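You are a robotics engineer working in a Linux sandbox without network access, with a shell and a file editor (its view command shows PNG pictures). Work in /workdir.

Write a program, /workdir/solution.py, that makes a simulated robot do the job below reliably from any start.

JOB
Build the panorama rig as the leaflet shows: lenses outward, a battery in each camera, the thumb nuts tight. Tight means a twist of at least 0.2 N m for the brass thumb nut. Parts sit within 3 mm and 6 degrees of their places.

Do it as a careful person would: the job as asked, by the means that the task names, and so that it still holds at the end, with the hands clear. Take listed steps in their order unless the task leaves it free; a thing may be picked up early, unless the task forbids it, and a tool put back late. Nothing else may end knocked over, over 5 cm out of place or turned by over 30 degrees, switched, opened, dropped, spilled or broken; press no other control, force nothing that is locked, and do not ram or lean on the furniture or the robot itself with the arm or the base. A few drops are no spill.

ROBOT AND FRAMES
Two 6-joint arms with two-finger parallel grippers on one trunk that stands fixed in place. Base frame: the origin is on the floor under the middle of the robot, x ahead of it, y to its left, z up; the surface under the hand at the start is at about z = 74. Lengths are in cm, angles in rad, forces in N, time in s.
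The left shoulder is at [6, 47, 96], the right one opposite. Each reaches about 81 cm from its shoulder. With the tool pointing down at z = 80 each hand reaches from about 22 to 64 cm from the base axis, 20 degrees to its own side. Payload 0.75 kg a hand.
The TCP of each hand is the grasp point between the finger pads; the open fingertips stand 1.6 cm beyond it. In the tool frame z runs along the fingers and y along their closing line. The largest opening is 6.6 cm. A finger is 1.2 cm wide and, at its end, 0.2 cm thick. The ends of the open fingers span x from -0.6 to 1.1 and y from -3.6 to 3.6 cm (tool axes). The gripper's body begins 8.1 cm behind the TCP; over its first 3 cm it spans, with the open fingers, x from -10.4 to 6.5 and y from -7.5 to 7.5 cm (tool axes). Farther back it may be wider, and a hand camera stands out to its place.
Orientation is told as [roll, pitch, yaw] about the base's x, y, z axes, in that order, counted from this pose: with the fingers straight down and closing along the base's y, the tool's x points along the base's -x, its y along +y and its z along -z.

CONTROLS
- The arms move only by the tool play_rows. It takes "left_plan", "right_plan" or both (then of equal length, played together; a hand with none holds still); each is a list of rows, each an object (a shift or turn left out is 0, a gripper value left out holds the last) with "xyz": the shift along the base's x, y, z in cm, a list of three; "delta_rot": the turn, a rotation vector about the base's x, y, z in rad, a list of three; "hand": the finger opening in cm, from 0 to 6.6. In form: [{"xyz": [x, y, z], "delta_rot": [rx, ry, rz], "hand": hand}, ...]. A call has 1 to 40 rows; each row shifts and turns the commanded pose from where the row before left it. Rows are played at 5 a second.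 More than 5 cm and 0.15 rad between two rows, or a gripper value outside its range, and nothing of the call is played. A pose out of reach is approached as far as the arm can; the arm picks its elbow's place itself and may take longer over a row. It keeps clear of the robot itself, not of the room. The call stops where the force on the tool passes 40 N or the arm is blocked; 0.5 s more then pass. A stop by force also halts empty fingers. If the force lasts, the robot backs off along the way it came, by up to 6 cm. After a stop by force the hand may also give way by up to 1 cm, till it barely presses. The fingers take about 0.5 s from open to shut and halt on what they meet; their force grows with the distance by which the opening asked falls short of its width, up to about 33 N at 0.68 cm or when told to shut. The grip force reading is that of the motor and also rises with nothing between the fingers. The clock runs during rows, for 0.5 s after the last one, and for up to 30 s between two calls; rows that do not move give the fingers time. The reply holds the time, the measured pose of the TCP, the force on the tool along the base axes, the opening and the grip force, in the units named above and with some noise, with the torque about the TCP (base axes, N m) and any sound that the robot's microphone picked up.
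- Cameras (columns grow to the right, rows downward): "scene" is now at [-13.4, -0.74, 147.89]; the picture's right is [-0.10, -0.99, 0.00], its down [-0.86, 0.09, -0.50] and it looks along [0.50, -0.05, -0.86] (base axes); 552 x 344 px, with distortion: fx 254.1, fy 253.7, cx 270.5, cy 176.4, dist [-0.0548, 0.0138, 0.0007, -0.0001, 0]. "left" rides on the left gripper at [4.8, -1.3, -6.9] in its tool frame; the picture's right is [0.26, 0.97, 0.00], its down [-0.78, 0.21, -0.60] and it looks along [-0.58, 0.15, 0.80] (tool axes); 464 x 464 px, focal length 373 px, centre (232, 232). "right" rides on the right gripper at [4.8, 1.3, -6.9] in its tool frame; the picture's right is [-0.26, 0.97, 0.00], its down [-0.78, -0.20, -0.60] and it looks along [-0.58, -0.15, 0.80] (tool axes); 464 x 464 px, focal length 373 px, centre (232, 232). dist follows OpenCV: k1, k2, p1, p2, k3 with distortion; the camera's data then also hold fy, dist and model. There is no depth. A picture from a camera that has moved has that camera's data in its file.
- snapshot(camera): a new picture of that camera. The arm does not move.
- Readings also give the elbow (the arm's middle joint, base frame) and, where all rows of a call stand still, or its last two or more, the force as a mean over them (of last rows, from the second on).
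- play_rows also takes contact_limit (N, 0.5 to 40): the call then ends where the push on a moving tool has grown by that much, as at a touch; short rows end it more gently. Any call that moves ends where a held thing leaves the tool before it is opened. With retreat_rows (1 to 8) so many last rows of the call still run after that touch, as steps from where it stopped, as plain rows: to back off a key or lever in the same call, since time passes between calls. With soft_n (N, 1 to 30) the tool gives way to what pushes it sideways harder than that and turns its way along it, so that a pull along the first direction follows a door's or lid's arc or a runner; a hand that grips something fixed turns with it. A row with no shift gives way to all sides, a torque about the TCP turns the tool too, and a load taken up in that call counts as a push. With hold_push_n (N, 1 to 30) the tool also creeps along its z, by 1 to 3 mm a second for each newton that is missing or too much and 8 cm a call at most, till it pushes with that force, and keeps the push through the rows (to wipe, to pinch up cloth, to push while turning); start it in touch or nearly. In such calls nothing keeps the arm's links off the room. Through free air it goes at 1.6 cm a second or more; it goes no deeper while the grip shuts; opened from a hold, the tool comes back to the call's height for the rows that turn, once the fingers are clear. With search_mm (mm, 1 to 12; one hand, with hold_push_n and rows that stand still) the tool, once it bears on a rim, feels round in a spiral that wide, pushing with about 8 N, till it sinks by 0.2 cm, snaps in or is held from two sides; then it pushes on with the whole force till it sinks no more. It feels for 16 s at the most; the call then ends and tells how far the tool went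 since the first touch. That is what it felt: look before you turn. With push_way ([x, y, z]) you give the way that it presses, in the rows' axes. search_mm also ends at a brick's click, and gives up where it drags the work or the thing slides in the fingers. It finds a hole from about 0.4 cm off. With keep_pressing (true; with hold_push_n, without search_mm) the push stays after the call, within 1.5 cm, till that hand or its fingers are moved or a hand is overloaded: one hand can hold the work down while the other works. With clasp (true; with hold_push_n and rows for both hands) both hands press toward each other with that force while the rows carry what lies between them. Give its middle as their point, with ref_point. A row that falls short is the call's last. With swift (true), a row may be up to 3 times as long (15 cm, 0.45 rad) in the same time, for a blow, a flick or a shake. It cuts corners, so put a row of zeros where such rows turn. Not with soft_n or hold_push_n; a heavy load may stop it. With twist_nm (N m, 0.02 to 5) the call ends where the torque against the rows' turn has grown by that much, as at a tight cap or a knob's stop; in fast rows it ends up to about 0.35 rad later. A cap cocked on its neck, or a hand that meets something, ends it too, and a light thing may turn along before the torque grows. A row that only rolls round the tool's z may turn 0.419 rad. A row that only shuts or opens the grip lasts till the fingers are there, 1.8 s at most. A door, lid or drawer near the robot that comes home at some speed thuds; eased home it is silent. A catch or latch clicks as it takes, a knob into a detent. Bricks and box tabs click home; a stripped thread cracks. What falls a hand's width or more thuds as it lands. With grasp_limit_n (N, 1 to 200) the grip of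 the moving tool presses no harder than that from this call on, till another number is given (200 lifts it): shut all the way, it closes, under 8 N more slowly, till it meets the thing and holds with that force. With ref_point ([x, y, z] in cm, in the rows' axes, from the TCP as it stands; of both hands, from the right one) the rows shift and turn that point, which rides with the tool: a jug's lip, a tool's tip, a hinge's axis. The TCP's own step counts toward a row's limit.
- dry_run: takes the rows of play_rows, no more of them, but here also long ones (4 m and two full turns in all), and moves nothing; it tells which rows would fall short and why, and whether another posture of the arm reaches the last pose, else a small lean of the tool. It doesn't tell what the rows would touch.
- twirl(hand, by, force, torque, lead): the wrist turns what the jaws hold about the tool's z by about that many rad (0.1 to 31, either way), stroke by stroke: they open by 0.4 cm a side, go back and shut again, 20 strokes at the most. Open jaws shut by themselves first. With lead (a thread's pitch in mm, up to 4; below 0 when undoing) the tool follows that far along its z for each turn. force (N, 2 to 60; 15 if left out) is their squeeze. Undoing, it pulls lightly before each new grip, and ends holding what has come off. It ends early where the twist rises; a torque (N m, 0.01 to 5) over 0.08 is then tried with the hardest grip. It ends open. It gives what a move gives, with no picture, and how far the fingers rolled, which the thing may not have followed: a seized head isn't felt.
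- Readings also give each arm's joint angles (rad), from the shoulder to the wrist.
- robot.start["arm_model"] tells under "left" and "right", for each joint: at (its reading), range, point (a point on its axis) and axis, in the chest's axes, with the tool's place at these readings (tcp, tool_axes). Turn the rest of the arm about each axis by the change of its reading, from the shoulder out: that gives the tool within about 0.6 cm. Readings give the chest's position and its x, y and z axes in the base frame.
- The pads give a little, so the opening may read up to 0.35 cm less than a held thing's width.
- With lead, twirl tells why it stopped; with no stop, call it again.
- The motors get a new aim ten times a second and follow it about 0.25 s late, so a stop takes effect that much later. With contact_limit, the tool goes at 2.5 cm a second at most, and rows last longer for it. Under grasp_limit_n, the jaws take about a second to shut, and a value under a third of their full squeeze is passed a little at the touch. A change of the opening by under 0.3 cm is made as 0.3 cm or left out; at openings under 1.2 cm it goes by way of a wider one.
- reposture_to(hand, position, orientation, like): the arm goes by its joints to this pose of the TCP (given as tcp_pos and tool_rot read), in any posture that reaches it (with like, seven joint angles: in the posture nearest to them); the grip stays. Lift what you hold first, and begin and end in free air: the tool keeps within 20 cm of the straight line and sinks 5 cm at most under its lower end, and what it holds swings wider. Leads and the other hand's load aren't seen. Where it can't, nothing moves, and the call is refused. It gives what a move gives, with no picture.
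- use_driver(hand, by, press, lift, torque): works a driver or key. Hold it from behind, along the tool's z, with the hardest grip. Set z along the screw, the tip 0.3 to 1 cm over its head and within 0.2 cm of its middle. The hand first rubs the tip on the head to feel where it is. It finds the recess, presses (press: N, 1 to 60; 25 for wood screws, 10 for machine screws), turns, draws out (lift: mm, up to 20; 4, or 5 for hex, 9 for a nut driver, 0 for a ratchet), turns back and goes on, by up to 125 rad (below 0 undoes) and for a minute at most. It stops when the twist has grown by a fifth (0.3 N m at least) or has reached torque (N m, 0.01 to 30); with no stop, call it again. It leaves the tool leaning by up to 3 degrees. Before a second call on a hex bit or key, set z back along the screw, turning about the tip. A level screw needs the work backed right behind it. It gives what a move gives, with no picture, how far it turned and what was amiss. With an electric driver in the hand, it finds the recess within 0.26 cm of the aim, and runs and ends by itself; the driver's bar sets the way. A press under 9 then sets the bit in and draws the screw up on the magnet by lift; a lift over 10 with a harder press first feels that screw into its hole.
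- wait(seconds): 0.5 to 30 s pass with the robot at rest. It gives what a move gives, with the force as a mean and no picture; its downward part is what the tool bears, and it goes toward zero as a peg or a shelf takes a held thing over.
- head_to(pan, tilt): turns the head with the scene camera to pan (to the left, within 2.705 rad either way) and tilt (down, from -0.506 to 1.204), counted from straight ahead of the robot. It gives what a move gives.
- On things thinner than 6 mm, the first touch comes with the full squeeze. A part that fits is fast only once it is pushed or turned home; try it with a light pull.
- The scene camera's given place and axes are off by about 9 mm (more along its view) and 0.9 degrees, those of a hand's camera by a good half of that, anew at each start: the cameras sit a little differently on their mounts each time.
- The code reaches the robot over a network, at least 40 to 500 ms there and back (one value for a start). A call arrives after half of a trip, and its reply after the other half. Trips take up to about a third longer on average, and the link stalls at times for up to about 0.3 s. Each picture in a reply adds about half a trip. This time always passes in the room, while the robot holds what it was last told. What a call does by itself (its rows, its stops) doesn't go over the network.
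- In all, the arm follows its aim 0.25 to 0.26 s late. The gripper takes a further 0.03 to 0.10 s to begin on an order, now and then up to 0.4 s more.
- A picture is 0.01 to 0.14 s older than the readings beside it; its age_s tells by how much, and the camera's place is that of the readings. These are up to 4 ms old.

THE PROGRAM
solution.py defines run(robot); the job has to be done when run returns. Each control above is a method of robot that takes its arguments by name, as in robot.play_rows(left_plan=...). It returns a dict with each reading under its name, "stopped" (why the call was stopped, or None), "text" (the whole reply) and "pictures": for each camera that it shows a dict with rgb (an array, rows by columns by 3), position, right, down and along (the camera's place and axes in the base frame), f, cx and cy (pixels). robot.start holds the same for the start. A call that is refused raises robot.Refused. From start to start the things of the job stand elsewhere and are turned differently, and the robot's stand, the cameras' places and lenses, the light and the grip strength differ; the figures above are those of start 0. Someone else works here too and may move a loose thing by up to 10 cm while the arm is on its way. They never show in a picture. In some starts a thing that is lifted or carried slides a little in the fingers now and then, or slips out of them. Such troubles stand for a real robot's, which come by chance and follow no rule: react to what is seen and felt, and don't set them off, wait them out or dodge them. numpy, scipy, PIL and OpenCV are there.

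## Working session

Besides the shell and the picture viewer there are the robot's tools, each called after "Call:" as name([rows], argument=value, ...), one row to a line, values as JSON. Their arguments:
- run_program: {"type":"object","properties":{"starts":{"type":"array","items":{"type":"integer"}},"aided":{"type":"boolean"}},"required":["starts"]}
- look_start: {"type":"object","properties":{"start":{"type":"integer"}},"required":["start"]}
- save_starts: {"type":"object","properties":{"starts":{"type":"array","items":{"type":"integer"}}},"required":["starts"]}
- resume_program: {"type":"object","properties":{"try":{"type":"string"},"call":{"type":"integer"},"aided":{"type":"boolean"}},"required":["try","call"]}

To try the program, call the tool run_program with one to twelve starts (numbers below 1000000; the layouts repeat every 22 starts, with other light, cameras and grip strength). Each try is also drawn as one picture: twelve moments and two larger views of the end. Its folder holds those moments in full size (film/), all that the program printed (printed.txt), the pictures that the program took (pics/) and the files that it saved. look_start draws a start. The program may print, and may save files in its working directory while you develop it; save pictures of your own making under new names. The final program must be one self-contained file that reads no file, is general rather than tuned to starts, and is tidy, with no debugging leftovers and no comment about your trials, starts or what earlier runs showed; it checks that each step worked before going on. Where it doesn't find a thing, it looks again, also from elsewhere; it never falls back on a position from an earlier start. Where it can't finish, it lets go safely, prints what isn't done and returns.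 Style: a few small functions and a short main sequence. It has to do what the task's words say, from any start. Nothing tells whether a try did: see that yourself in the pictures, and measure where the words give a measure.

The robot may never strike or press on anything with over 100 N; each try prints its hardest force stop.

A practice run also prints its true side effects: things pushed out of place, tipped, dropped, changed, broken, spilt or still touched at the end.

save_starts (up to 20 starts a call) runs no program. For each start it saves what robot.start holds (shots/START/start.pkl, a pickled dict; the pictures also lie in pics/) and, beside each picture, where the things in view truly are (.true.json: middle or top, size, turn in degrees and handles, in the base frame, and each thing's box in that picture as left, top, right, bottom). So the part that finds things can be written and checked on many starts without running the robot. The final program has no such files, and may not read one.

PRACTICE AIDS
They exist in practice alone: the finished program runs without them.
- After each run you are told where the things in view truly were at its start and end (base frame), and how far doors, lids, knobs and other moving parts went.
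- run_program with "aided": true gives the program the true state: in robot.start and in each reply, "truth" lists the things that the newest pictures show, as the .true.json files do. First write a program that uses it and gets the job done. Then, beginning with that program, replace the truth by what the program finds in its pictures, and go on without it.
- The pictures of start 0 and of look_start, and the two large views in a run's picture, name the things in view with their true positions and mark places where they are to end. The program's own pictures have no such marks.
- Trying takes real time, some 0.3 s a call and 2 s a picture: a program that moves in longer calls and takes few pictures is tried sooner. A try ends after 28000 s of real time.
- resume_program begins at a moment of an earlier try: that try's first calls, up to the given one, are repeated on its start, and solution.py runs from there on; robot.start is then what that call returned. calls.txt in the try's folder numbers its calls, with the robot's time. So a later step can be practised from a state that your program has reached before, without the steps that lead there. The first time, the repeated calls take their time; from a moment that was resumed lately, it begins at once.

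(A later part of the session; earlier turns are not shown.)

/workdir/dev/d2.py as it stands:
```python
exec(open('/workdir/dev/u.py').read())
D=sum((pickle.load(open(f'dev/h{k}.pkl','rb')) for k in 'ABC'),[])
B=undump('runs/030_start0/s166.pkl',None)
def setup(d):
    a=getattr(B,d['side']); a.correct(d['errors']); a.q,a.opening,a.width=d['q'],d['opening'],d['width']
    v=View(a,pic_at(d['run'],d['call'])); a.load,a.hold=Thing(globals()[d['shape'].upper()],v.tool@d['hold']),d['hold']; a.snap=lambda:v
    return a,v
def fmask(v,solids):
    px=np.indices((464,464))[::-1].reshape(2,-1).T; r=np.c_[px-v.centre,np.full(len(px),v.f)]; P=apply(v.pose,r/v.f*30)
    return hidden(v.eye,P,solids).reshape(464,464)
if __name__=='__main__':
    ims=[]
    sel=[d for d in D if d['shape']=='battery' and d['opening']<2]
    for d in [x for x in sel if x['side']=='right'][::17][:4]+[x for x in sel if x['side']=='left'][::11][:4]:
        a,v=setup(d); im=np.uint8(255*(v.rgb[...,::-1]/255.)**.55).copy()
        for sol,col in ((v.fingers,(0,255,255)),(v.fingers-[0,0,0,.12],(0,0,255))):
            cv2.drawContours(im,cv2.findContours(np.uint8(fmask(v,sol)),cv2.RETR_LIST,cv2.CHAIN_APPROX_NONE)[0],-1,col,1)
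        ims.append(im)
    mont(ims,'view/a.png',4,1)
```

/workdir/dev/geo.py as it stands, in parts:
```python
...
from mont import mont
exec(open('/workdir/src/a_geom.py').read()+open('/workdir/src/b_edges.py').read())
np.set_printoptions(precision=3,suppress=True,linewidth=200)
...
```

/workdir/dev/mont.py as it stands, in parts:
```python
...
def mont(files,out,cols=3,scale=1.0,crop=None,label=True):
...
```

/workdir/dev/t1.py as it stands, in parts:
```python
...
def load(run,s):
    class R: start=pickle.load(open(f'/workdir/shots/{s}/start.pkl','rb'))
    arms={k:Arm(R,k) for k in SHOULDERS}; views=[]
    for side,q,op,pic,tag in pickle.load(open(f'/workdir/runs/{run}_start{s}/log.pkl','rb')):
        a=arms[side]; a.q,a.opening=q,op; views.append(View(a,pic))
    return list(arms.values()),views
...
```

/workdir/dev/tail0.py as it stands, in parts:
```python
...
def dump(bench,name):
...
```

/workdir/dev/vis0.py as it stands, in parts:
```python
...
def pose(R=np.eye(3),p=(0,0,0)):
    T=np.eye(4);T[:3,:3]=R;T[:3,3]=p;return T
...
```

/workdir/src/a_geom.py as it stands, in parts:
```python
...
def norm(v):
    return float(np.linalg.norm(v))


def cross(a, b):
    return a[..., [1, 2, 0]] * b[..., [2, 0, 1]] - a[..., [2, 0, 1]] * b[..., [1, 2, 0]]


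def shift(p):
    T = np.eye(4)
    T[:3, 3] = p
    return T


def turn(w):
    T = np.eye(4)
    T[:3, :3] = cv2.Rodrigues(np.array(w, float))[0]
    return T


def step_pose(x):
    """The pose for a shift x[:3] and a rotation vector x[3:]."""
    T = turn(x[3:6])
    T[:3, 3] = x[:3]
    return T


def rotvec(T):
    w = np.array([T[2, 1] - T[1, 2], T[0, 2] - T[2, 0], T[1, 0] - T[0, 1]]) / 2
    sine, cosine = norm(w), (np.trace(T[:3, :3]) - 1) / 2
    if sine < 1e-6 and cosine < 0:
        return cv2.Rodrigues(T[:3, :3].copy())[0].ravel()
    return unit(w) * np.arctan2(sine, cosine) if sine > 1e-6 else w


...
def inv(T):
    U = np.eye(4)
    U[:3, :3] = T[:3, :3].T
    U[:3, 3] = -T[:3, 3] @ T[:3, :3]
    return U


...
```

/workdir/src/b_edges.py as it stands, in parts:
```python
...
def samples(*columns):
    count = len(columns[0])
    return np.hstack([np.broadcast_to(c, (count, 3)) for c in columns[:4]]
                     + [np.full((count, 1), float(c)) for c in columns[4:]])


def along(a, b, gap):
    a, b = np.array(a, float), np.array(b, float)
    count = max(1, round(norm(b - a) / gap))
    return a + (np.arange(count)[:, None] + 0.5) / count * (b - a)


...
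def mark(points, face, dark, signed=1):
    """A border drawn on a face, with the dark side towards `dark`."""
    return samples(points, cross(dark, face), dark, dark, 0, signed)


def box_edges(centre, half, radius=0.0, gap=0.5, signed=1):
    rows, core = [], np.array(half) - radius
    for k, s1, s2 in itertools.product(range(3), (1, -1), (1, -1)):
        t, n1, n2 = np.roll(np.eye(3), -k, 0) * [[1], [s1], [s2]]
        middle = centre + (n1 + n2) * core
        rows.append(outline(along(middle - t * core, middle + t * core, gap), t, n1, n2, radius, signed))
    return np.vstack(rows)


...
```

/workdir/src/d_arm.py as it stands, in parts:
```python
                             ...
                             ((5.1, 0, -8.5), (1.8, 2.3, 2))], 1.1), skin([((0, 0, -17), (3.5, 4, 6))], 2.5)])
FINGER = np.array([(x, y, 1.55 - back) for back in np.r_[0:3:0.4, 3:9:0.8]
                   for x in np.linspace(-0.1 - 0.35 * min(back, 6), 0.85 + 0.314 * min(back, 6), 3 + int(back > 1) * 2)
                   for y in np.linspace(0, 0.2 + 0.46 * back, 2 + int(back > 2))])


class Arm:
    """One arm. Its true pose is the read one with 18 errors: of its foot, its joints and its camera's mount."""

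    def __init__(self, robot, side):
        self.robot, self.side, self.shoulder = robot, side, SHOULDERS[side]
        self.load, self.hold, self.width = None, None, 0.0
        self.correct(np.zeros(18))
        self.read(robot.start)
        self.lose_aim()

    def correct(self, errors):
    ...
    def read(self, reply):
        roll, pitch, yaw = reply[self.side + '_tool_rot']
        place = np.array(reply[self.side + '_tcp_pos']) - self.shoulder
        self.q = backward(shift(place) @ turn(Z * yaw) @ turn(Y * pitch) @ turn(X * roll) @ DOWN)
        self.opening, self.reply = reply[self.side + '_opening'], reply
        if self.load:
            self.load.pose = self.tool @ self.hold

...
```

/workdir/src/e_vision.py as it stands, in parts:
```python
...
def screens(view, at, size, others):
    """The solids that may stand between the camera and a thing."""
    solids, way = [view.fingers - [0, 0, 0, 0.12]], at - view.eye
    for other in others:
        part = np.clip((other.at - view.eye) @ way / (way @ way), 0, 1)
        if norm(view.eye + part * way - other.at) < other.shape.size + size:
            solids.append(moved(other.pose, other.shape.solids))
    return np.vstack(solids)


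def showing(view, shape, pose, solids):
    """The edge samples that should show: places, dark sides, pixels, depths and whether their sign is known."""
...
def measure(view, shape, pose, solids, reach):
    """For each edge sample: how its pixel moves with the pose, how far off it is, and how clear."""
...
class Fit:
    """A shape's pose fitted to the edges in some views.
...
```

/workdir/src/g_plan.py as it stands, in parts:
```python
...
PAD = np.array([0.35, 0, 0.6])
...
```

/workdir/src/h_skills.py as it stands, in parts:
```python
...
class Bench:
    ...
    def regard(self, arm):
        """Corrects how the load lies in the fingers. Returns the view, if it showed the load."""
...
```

View /workdir/view/a.png

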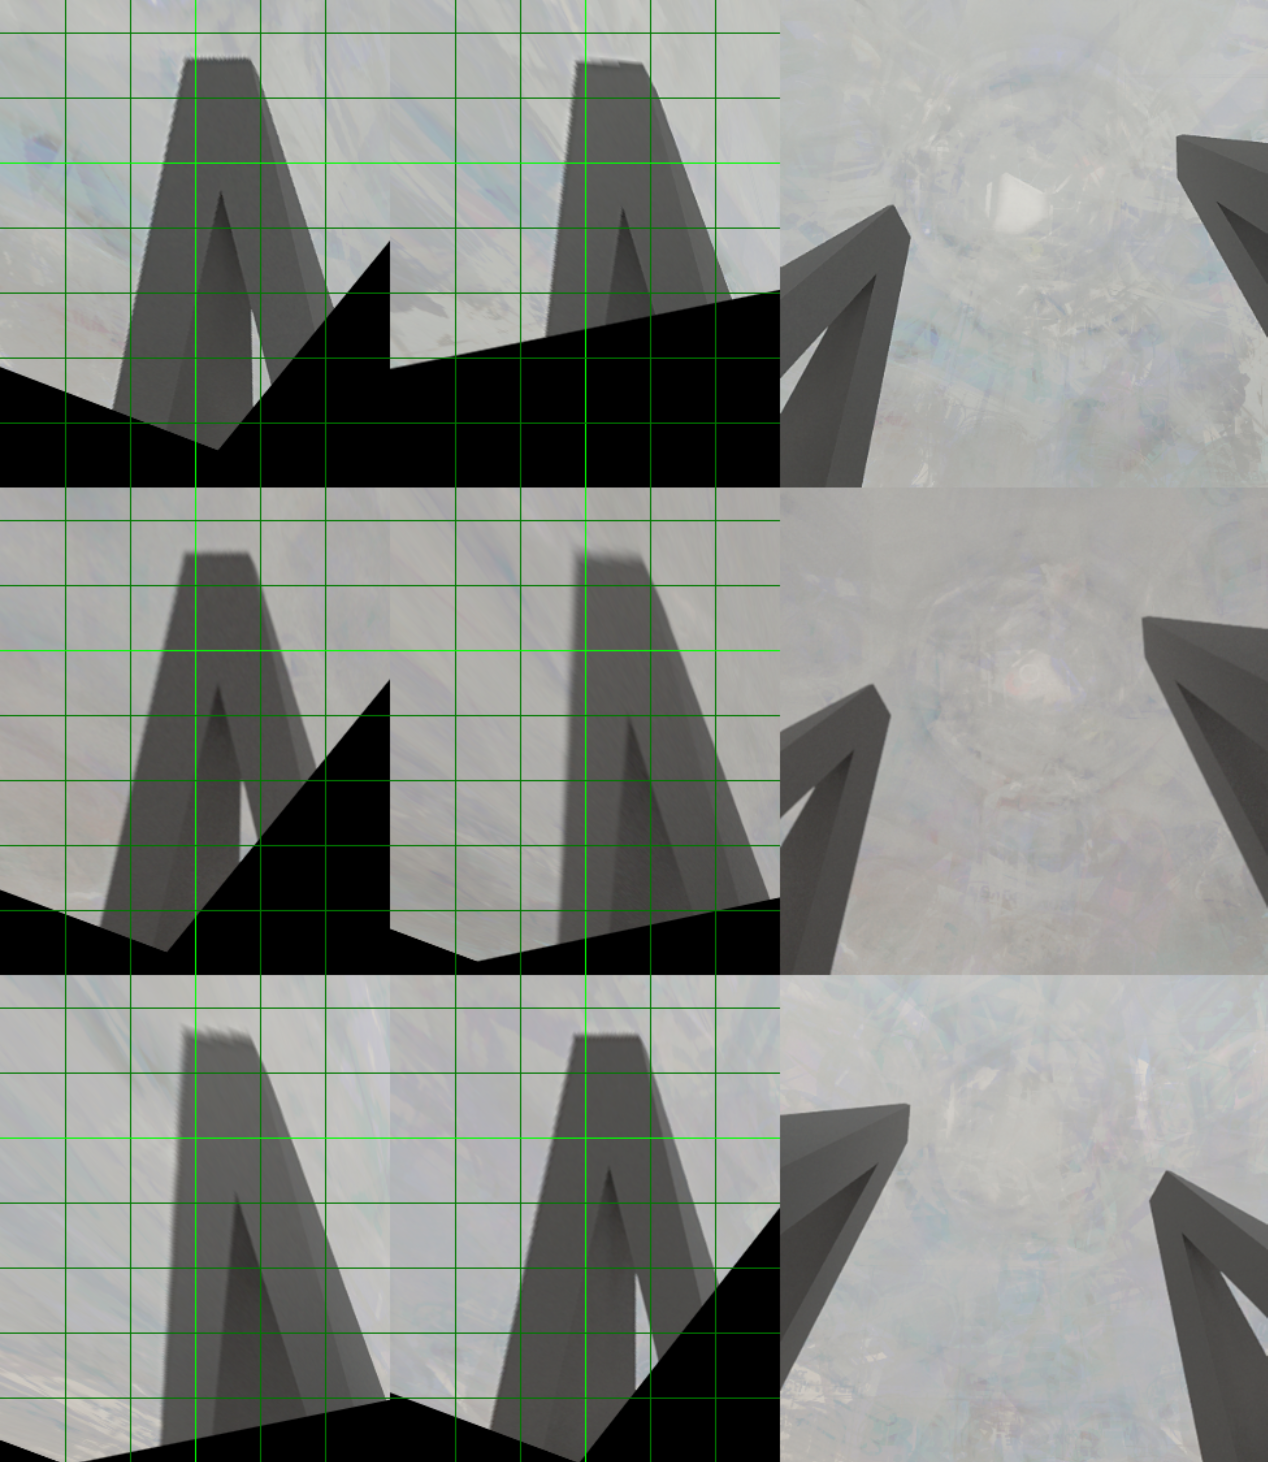

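```bash
cd /workdir && cp -r src src_030 && cat > dev/ed.py <<'EOF'
def sub(f,a,b,n=1):
    f='/workdir/src/'+f if '/' not in f else f
    s=open(f).read(); assert s.count(a)>=1,(f,a); open(f,'w').write(s.replace(a,b) if n==0 else s.replace(a,b,n))
def between(f,a,b,new):
    f='/workdir/src/'+f if '/' not in f else f
    s=open(f).read(); i=s.index(a); j=s.index(b,i+1) if b else len(s); open(f,'w').write(s[:i]+new+s[j:])
EOF
python3 - <<'EOF'
exec(open('/workdir/dev/ed.py').read())
between('d_arm.py',"    one = np.array([[0, 0, 1, -1.55]","    one /= np","""    one = np.array([[0, 0, 1, -1.6], [0, 0, -1, -7.3], [0, -1, -0.14, 0.224 + opening / 2],
                    [0, 1, 0.4, -0.8 - opening / 2], [-1, 0, 0.41, -0.826], [1, 0, 0.2, -1.17]])
""")
EOF
sed -i 's/v.fingers-\[0,0,0,.12\]/v.fingers-[0,0,0,.06]/' dev/d2.py; sed -i "s/\[::17\]\[:4\]+/[::17][:3]+[x for x in D if x['shape'] in('camera','plate','nut')][::23][:6]+/; s/\[::11\]\[:4\]/[::11][:3]/" dev/d2.py; python3 dev/d2.py
```

```text
(no output)
```

View /workdir/view/a.png

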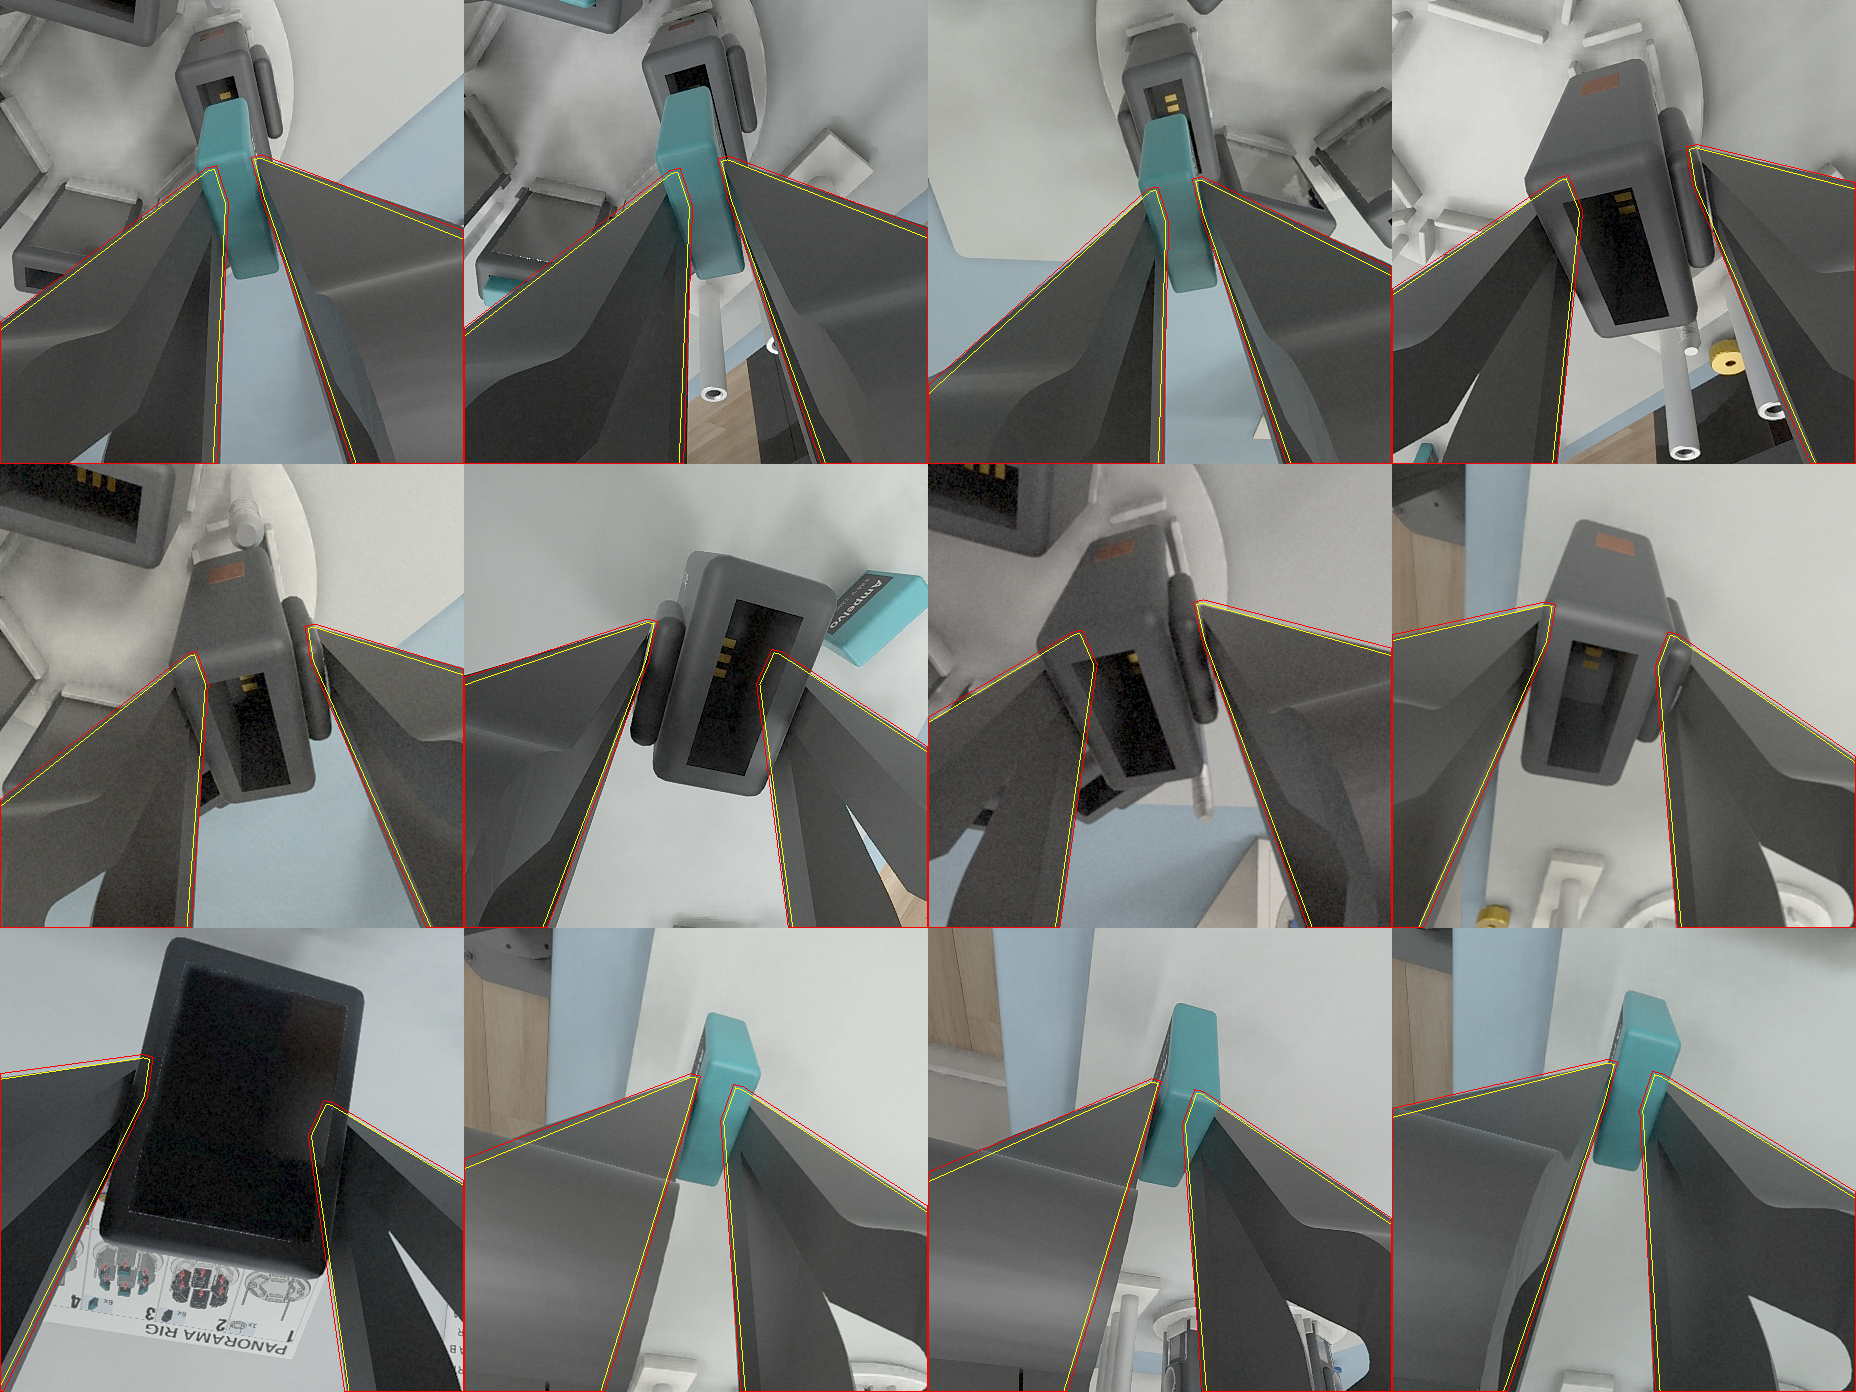

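```bash
cd /workdir && python3 - <<'EOF'
exec(open('/workdir/dev/ed.py').read())
sub('e_vision.py',"view.fingers - [0, 0, 0, 0.12]","view.fingers - [0, 0, 0, 0.08]")
between('d_arm.py',"FINGER = np.array(","\n\nclass Arm","""FINGER = np.array([(x, y, 1.55 - back) for back in np.r_[0:3:0.4, 3:9:0.8]
                   for x in np.linspace(-0.15 - 0.41 * min(back, 6), 0.85 + 0.22 * min(back, 6), 3 + int(back > 1) * 2)
                   for y in np.linspace(0.1 * back, 0.2 + 0.42 * back, 2 + int(back > 2))])
""")
EOF
cat > dev/d4.py <<'EOF'
exec(open('/workdir/dev/d2.py').read().split("if __name__")[0])
show=lambda *a:0; L=[]
log=lambda *a:L.append(a)
part,parts=int(sys.argv[1]),int(sys.argv[2]); rng=np.random.default_rng(part); R=[]
for d in [d for d in D if len(sys.argv)<4 or d['shape'] in sys.argv[3:]][part::parts]:
    a,v=setup(d); t0=time.process_time(); ok=B.regard(a); H=a.hold; sup,cnt=float(L[-1][2]),L[-1][3]; dt=time.process_time()-t0
    dev=(H-d['hold'])[:3,3]; ang=np.degrees(rotvec(H@inv(d['hold']))); bad=[]
    for k in range(2):
        S=step_pose([rng.uniform(-.3,.3),0,rng.uniform(0,1.6),0,0,0])@shift(PAD)@turn(Y*rng.uniform(-.42,.42)*(d['shape']!='nut'))@shift(-PAD)
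        a.hold=inv(S)@H; r=B.regard(a); e=norm((a.hold-H)[:3,3]),np.degrees(norm(rotvec(a.hold@inv(H))))
        bad.append((r is not None,*e))
    R.append((d['shape']+('%d'%d['width']),d['run'],d['call'],sup,cnt,dev,ang,bad,dt))
pickle.dump(R,open(f'/tmp/r{part}.pkl','wb'))
EOF
cat > dev/d5.py <<'EOF'
import pickle,numpy as np
np.set_printoptions(precision=2,suppress=True)
R=sum((pickle.load(open(f'/tmp/r{k}.pkl','rb')) for k in (0,1)),[])
for n in sorted({r[0] for r in R}):
    S=[r for r in R if r[0]==n]; bad=np.array([b for r in S for b in r[7]])
    print(n,len(S),'support %.2f min %.2f count %.0f'%(np.mean([r[3] for r in S]),min(r[3] for r in S),np.mean([r[4] for r in S])),'dev',np.median([r[5] for r in S],0),np.percentile(np.abs([r[5] for r in S]),85,axis=0),'swing85 %.1f'%np.percentile([abs(r[6][1]) for r in S],85),
      '| slip: unseen %d wrong %d off %d of %d'%((bad[:,0]==0).sum(),((bad[:,0]==1)&((bad[:,1]>.4)|(bad[:,2]>8))).sum(),((bad[:,0]==1)&((bad[:,1]>.15)|(bad[:,2]>3))).sum(),len(bad)),'t %.2f'%np.mean([r[8] for r in S]))
for r in R:
    if np.linalg.norm(r[5])>.45 or np.linalg.norm(r[6])>6 or r[3]<.5: print('  ',*r[:7])
EOF
(python3 dev/d4.py 0 2 > /tmp/a.txt 2>&1 &); timeout 570 python3 dev/d4.py 1 2; sleep 15; cat /tmp/a.txt; python3 dev/d5.py
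```

```text
battery1 115 support 0.66 min 0.37 count 49 dev [ 0.01  0.01 -0.08] [0.06 0.03 0.16] swing85 1.0 | slip: unseen 2 wrong 2 off 8 of 230 t 0.06
battery3 19 support 0.69 min 0.52 count 61 dev [-0.02  0.02 -0.02] [0.06 0.03 0.25] swing85 5.5 | slip: unseen 0 wrong 0 off 2 of 38 t 0.09
camera3 118 support 0.76 min 0.57 count 76 dev [ 0.    0.01 -0.04] [0.06 0.03 0.15] swing85 0.6 | slip: unseen 0 wrong 0 off 11 of 236 t 0.06
camera4 18 support 0.79 min 0.66 count 73 dev [-0.    0.   -0.05] [0.04 0.02 0.11] swing85 0.6 | slip: unseen 0 wrong 2 off 4 of 36 t 0.06
nut2 28 support 0.71 min 0.58 count 42 dev [-0.04 -0.01 -0.03] [0.08 0.02 0.08] swing85 1.7 | slip: unseen 0 wrong 0 off 0 of 56 t 0.05
plate2 11 support 0.75 min 0.70 count 176 dev [-0.03 -0.01 -0.05] [0.07 0.02 0.1 ] swing85 0.8 | slip: unseen 0 wrong 0 off 5 of 22 t 0.10
tube1 27 support 0.64 min 0.57 count 72 dev [-0.17 -0.04  0.19] [0.21 0.06 0.24] swing85 0.7 | slip: unseen 0 wrong 1 off 18 of 54 t 0.06
   battery1 030_start2 492 0.48 50 [-0.01  0.   -0.09] [ 0.09 -0.32 -0.22]
   battery1 030_start8 520 0.49 57 [-0.1   0.01 -0.04] [-0.24  0.86  0.08]
   camera3 030_start9 353 0.71 70 [-0.1  -0.01  0.51] [ 0.21 -3.78  0.3 ]
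   camera3 030_start11 160 0.57 70 [0.01 0.17 1.57] [-0.45  5.45  1.09]
   camera3 030_start11 366 0.74 68 [ 0.06 -0.01  0.67] [ 0.23  2.93 -0.01]
   battery1 030_start12 579 0.38 35 [0. 0. 0.] [0. 0. 0.]
   battery1 030_start12 756 0.6 49 [ 0.27  0.05 -0.39] [ 1.23 -0.25  0.06]
   battery1 030_start12 850 0.51 25 [-0.56 -0.09 -0.3 ] [  0.02 -30.03  -0.2 ]
   battery3 030_start13 628 0.69 44 [0.05 0.03 1.  ] [-0.07 16.71  0.07]
   battery1 030_start1 364 0.6 45 [-0.07  0.05  0.73] [ 0.23 -2.26 -0.3 ]
   battery1 030_start1 465 0.63 44 [-0.05  0.04  0.6 ] [-0.3   0.73 -0.3 ]
   camera3 030_start2 262 0.8 74 [-0.08 -0.01  0.54] [0.62 0.42 0.07]
   camera3 030_start9 221 0.73 61 [0.31 0.01 1.95] [-0.33 14.03 -0.77]
   battery1 030_start9 442 0.37 31 [0. 0. 0.] [0. 0. 0.]
   battery3 030_start9 522 0.54 58 [ 0.24 -0.    0.51] [-0.07  5.1   0.13]
   battery3 030_start9 562 0.77 67 [ 0.04 -0.01 -0.02] [-0.27 -6.28  0.05]
   camera3 030_start12 313 0.72 78 [-0.01 -0.02  1.66] [ 0.12  0.13 -0.46]
   battery1 030_start12 626 0.49 59 [ 0.02  0.   -0.  ] [-0.   -0.99  0.25]
   battery1 030_start12 658 0.47 25 [ 0.06  0.02 -0.16] [-0.01  0.98  0.08]
   battery3 030_start13 540 0.67 43 [-0.01  0.03  1.1 ] [ 0.18 16.81 -0.28]
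```

```bash
cd /workdir && cat > dev/d6.py <<'EOF'
exec(open('/workdir/dev/d2.py').read().split("if __name__")[0])
show=lambda *a:0; ims=[]
def hitmap(v,shape,pose,others=(),sc=3):
    im=cv2.resize(np.uint8(255*(v.rgb[...,::-1]/255.)**.7),None,fx=sc,fy=sc,interpolation=cv2.INTER_CUBIC); sol=screens(v,pose[:3,3],shape.size,others)
    px=showing(v,shape,pose,sol)[2]; m=measure(v,shape,pose,sol,2)
    for p,h in zip(px,m[:,7]*np.exp(-.5*(m[:,6]/1.2)**2)): cv2.circle(im,tuple(((p+.5)*sc-.5).round().astype(int)),3,(0,255,0) if h>.6 else (0,255,255) if h>.25 else (0,0,255),-1)
    return im
if __name__=='__main__':
  for k in sys.argv[1:]:
    s,c=k.split('@'); d=[d for d in D if d['run'].endswith('start'+s) and d['call']==int(c)][0]; a,v=setup(d)
    f=Fit(a.load.shape,a.load.pose,[v],(),(4,3,2,2),(0.2,0.12,0.2,0.02,0.03,0.02),v.tool); print(k,f.support,f.count,(inv(v.tool)@f.pose-a.hold)[:3,3])
    ims.append(hitmap(v,a.load.shape,f.pose)[150:1000,450:950])
  mont(ims,'view/a.png',4,.9)
EOF
python3 dev/d6.py 12@579 12@850 9@442 1@364 12@658 2@492 8@520 12@626
```

```text
12@579 0.4209298227000602 30 [ 0.01  0.02 -0.11]
12@850 0.3747920463167607 27 [-0.02  0.    0.06]
9@442 0.37160938844493707 31 [ 0.   -0.01 -0.04]
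1@364 0.43808291778437675 49 [ 0.05 -0.03  0.18]
12@658 0.42637504450503955 23 [ 0.    0.05 -0.05]
2@492 0.4779598302248477 50 [-0.02  0.01 -0.09]
8@520 0.49565206564254227 57 [-0.1   0.01 -0.03]
12@626 0.4832572883584365 59 [ 0.02 -0.   -0.01]
```

View /workdir/view/a.png

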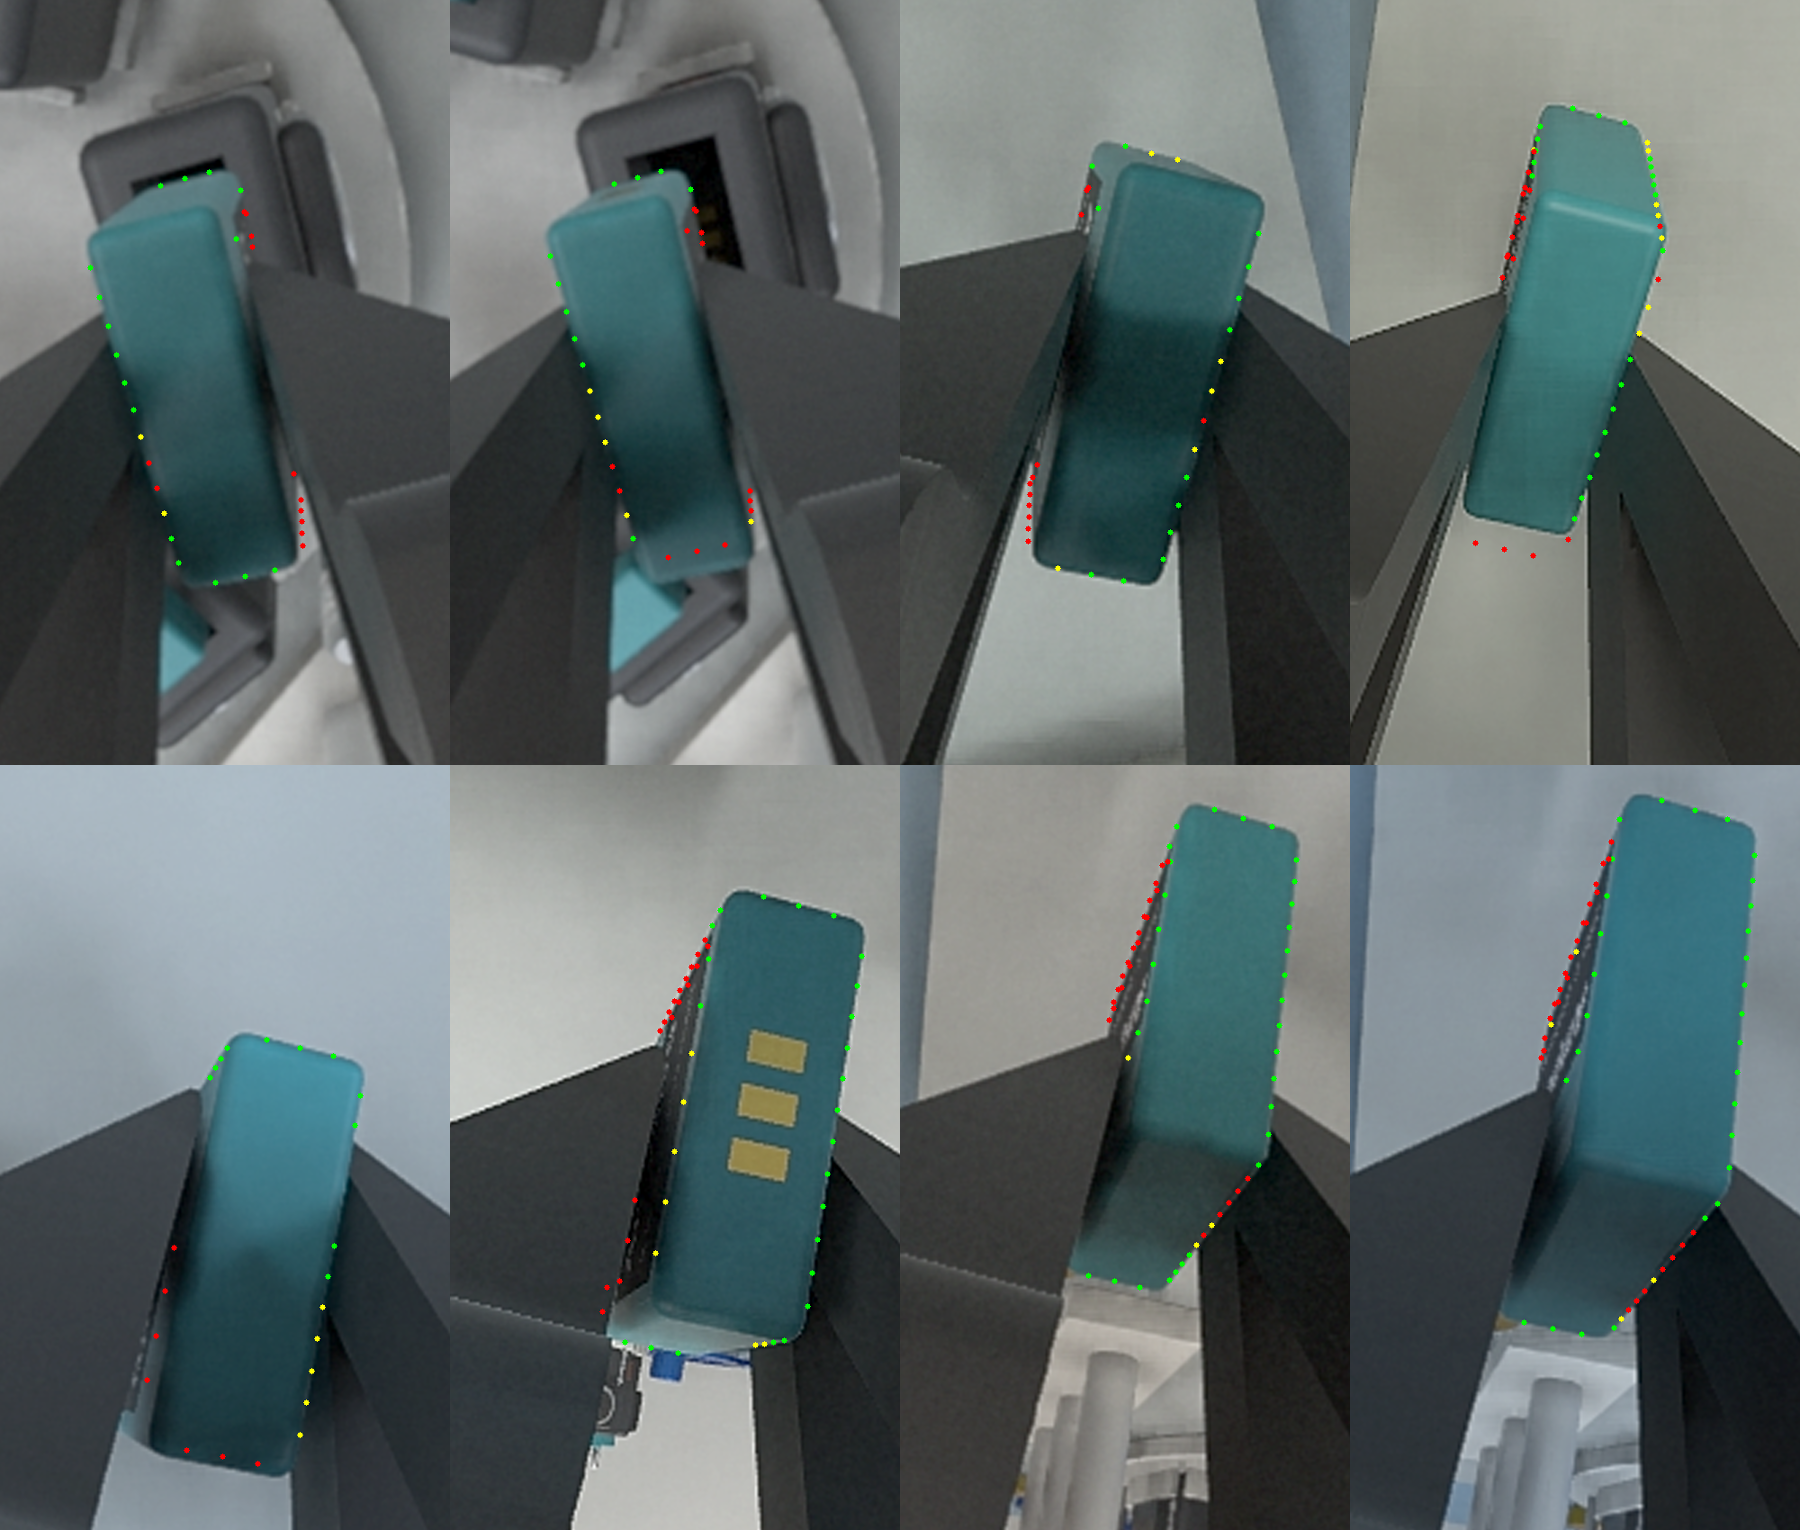

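```bash
cd /workdir && python3 - <<'EOF'
exec(open('/workdir/dev/ed.py').read())
sub('b_edges.py','''    """A border drawn on a face, with the dark side towards `dark`."""
    return samples(points, cross(dark, face), dark, dark, 0, signed)''','''    """A border drawn on a face, with the dark side towards `dark`. It doesn't show at a grazing angle."""
    return samples(points, cross(dark, face), dark + 0.28 * face, dark - 0.28 * face, 0, signed)''')
sub('b_edges.py',"def along(a, b, gap):","def along(a, b, gap, least=1):")
sub('b_edges.py',"count = max(1, round(","count = max(least, round(")
sub('b_edges.py',"middle + t * core, gap), t, n1","middle + t * core, gap, 6), t, n1")
EOF
(python3 dev/d4.py 0 2 > /tmp/a.txt 2>&1 &); timeout 570 python3 dev/d4.py 1 2; sleep 10; cat /tmp/a.txt; python3 dev/d5.py
```

```text
battery1 115 support 0.72 min 0.42 count 46 dev [ 0.01  0.02 -0.07] [0.06 0.03 0.16] swing85 1.2 | slip: unseen 0 wrong 4 off 17 of 230 t 0.06
battery3 19 support 0.71 min 0.52 count 64 dev [-0.01  0.02 -0.02] [0.1  0.04 0.27] swing85 5.4 | slip: unseen 0 wrong 4 off 4 of 38 t 0.11
camera3 118 support 0.74 min 0.55 count 91 dev [ 0.    0.01 -0.04] [0.06 0.03 0.15] swing85 0.6 | slip: unseen 0 wrong 1 off 25 of 236 t 0.06
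camera4 18 support 0.76 min 0.62 count 79 dev [-0.01  0.   -0.04] [0.05 0.02 0.1 ] swing85 0.6 | slip: unseen 0 wrong 0 off 2 of 36 t 0.06
nut2 28 support 0.71 min 0.58 count 42 dev [-0.04 -0.01 -0.03] [0.08 0.02 0.08] swing85 1.7 | slip: unseen 0 wrong 0 off 0 of 56 t 0.05
plate2 11 support 0.75 min 0.70 count 176 dev [-0.03 -0.01 -0.05] [0.07 0.02 0.1 ] swing85 0.8 | slip: unseen 0 wrong 0 off 5 of 22 t 0.09
tube1 27 support 0.64 min 0.57 count 72 dev [-0.17 -0.04  0.19] [0.21 0.06 0.24] swing85 0.7 | slip: unseen 0 wrong 1 off 18 of 54 t 0.05
   camera3 030_start9 353 0.72 83 [-0.09 -0.02  0.51] [ 0.39 -3.76  0.25]
   camera3 030_start11 160 0.55 87 [0.02 0.18 1.55] [-0.57  5.27  1.02]
   camera3 030_start11 366 0.74 84 [0.14 0.06 0.63] [-0.69  3.78  0.32]
   battery1 030_start12 756 0.74 44 [ 0.27  0.06 -0.4 ] [ 1.19  0.01 -0.11]
   battery1 030_start12 850 0.57 26 [-0.57 -0.08 -0.29] [  0.05 -29.83  -0.2 ]
   battery3 030_start13 628 0.77 39 [0.17 0.04 1.17] [ 0.16 24.17 -0.31]
   battery1 030_start1 364 0.69 33 [-0.01  0.03  0.62] [-0.25 -3.55 -0.48]
   battery1 030_start1 465 0.72 39 [-0.02  0.02  0.55] [-0.31  0.11 -0.3 ]
   camera3 030_start2 262 0.76 92 [-0.09 -0.01  0.53] [0.66 0.34 0.12]
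   camera3 030_start9 221 0.66 73 [0.2  0.02 2.03] [-0.31 12.82 -0.47]
   battery1 030_start9 442 0.42 33 [-0.07  0.02 -0.01] [ 0.12 -2.79 -0.13]
   battery3 030_start9 522 0.54 58 [ 0.24 -0.    0.51] [-0.07  5.1   0.13]
   battery3 030_start9 562 0.77 70 [ 0.04 -0.01 -0.02] [-0.23 -6.23  0.05]
   camera3 030_start12 313 0.7 94 [-0.03 -0.01  1.66] [-0.03 -0.06 -0.34]
   battery3 030_start13 540 0.76 37 [0.15 0.04 1.18] [ 0.35 24.43 -0.52]
```

```bash
cd /workdir && cat > dev/d7.py <<'EOF'
exec(open('/workdir/dev/d6.py').read().rsplit("if __name__",1)[0])
sel=[d for d in D if d['shape']==sys.argv[1]][::int(sys.argv[2])][:8]
for d in sel:
    a,v=setup(d); B.regard(a); ims.append(hitmap(v,a.load.shape,a.load.pose)[50:950,350:1000])
mont(ims,'view/a.png',4,.7)
EOF
python3 dev/d7.py tube 3; grep -h "hold tube" runs/030_start*/log.txt | sed 's/.*tube//' | head -12
```

```text
  hold tube 0.70 74 [ 0.05  0.01 -0.23] [ 1.23 -0.72 -0.  ] 1.28
  hold tube 0.67 71 [-0.15 -0.04  0.08] [0.44 0.51 0.  ] 1.29
  hold tube 0.62 73 [-0.21 -0.03  0.09] [ 0.19  0.06 -0.  ] 1.29
  hold tube 0.68 71 [-0.16 -0.03  0.14] [-0.46  0.98  0.  ] 1.29
  hold tube 0.62 75 [-0.18 -0.05  0.15] [0.15 0.39 0.  ] 1.28
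  hold tube 0.67 71 [-0.24 -0.01  0.05] [-0.39  0.54 -0.  ] 1.29
  hold tube 0.63 73 [-0.14  0.   -0.03] [-0.63  0.36  0.  ] 1.27
  hold tube 0.58 73 [-0.04  0.02 -0.14] [ 0.28 -0.52  0.  ] 1.29
 0.74 46 [-0.08 -0.03  0.08] [ 0.83  0.09 -0.  ] 1.28
 0.72 46 [-0.17 -0.02  0.14] [ 0.21 -0.1  -0.  ] 1.28
 0.62 46 [-0.02  0.01  0.01] [-0.28 -1.54 -0.  ] 1.28
 0.67 45 [-0.09 -0.    0.11] [-0.5  0.   0. ] 1.28
 0.72 53 [ 0.03 -0.02 -0.31] [ 0.47 -0.59  0.  ] 1.29
 0.66 53 [-0.18 -0.04  0.24] [0.44 0.62 0.  ] 1.29
 0.67 56 [-0.15 -0.01  0.18] [-0.42  0.23 -0.  ] 1.29
 0.69 54 [ 0.   -0.03  0.07] [ 0.73  1.73 -0.  ] 1.29
 0.71 46 [ 0.01  0.03 -0.32] [-0.54 -0.58  0.  ] 1.27
 0.67 47 [-0.1  -0.03  0.13] [-0.04  0.29 -0.  ] 1.27
 0.59 48 [-0.16 -0.01  0.12] [-0.33  0.31  0.  ] 1.27
 0.59 36 [-0.09  0.01  0.01] [ 0.3  -0.18 -0.  ] 1.29
```

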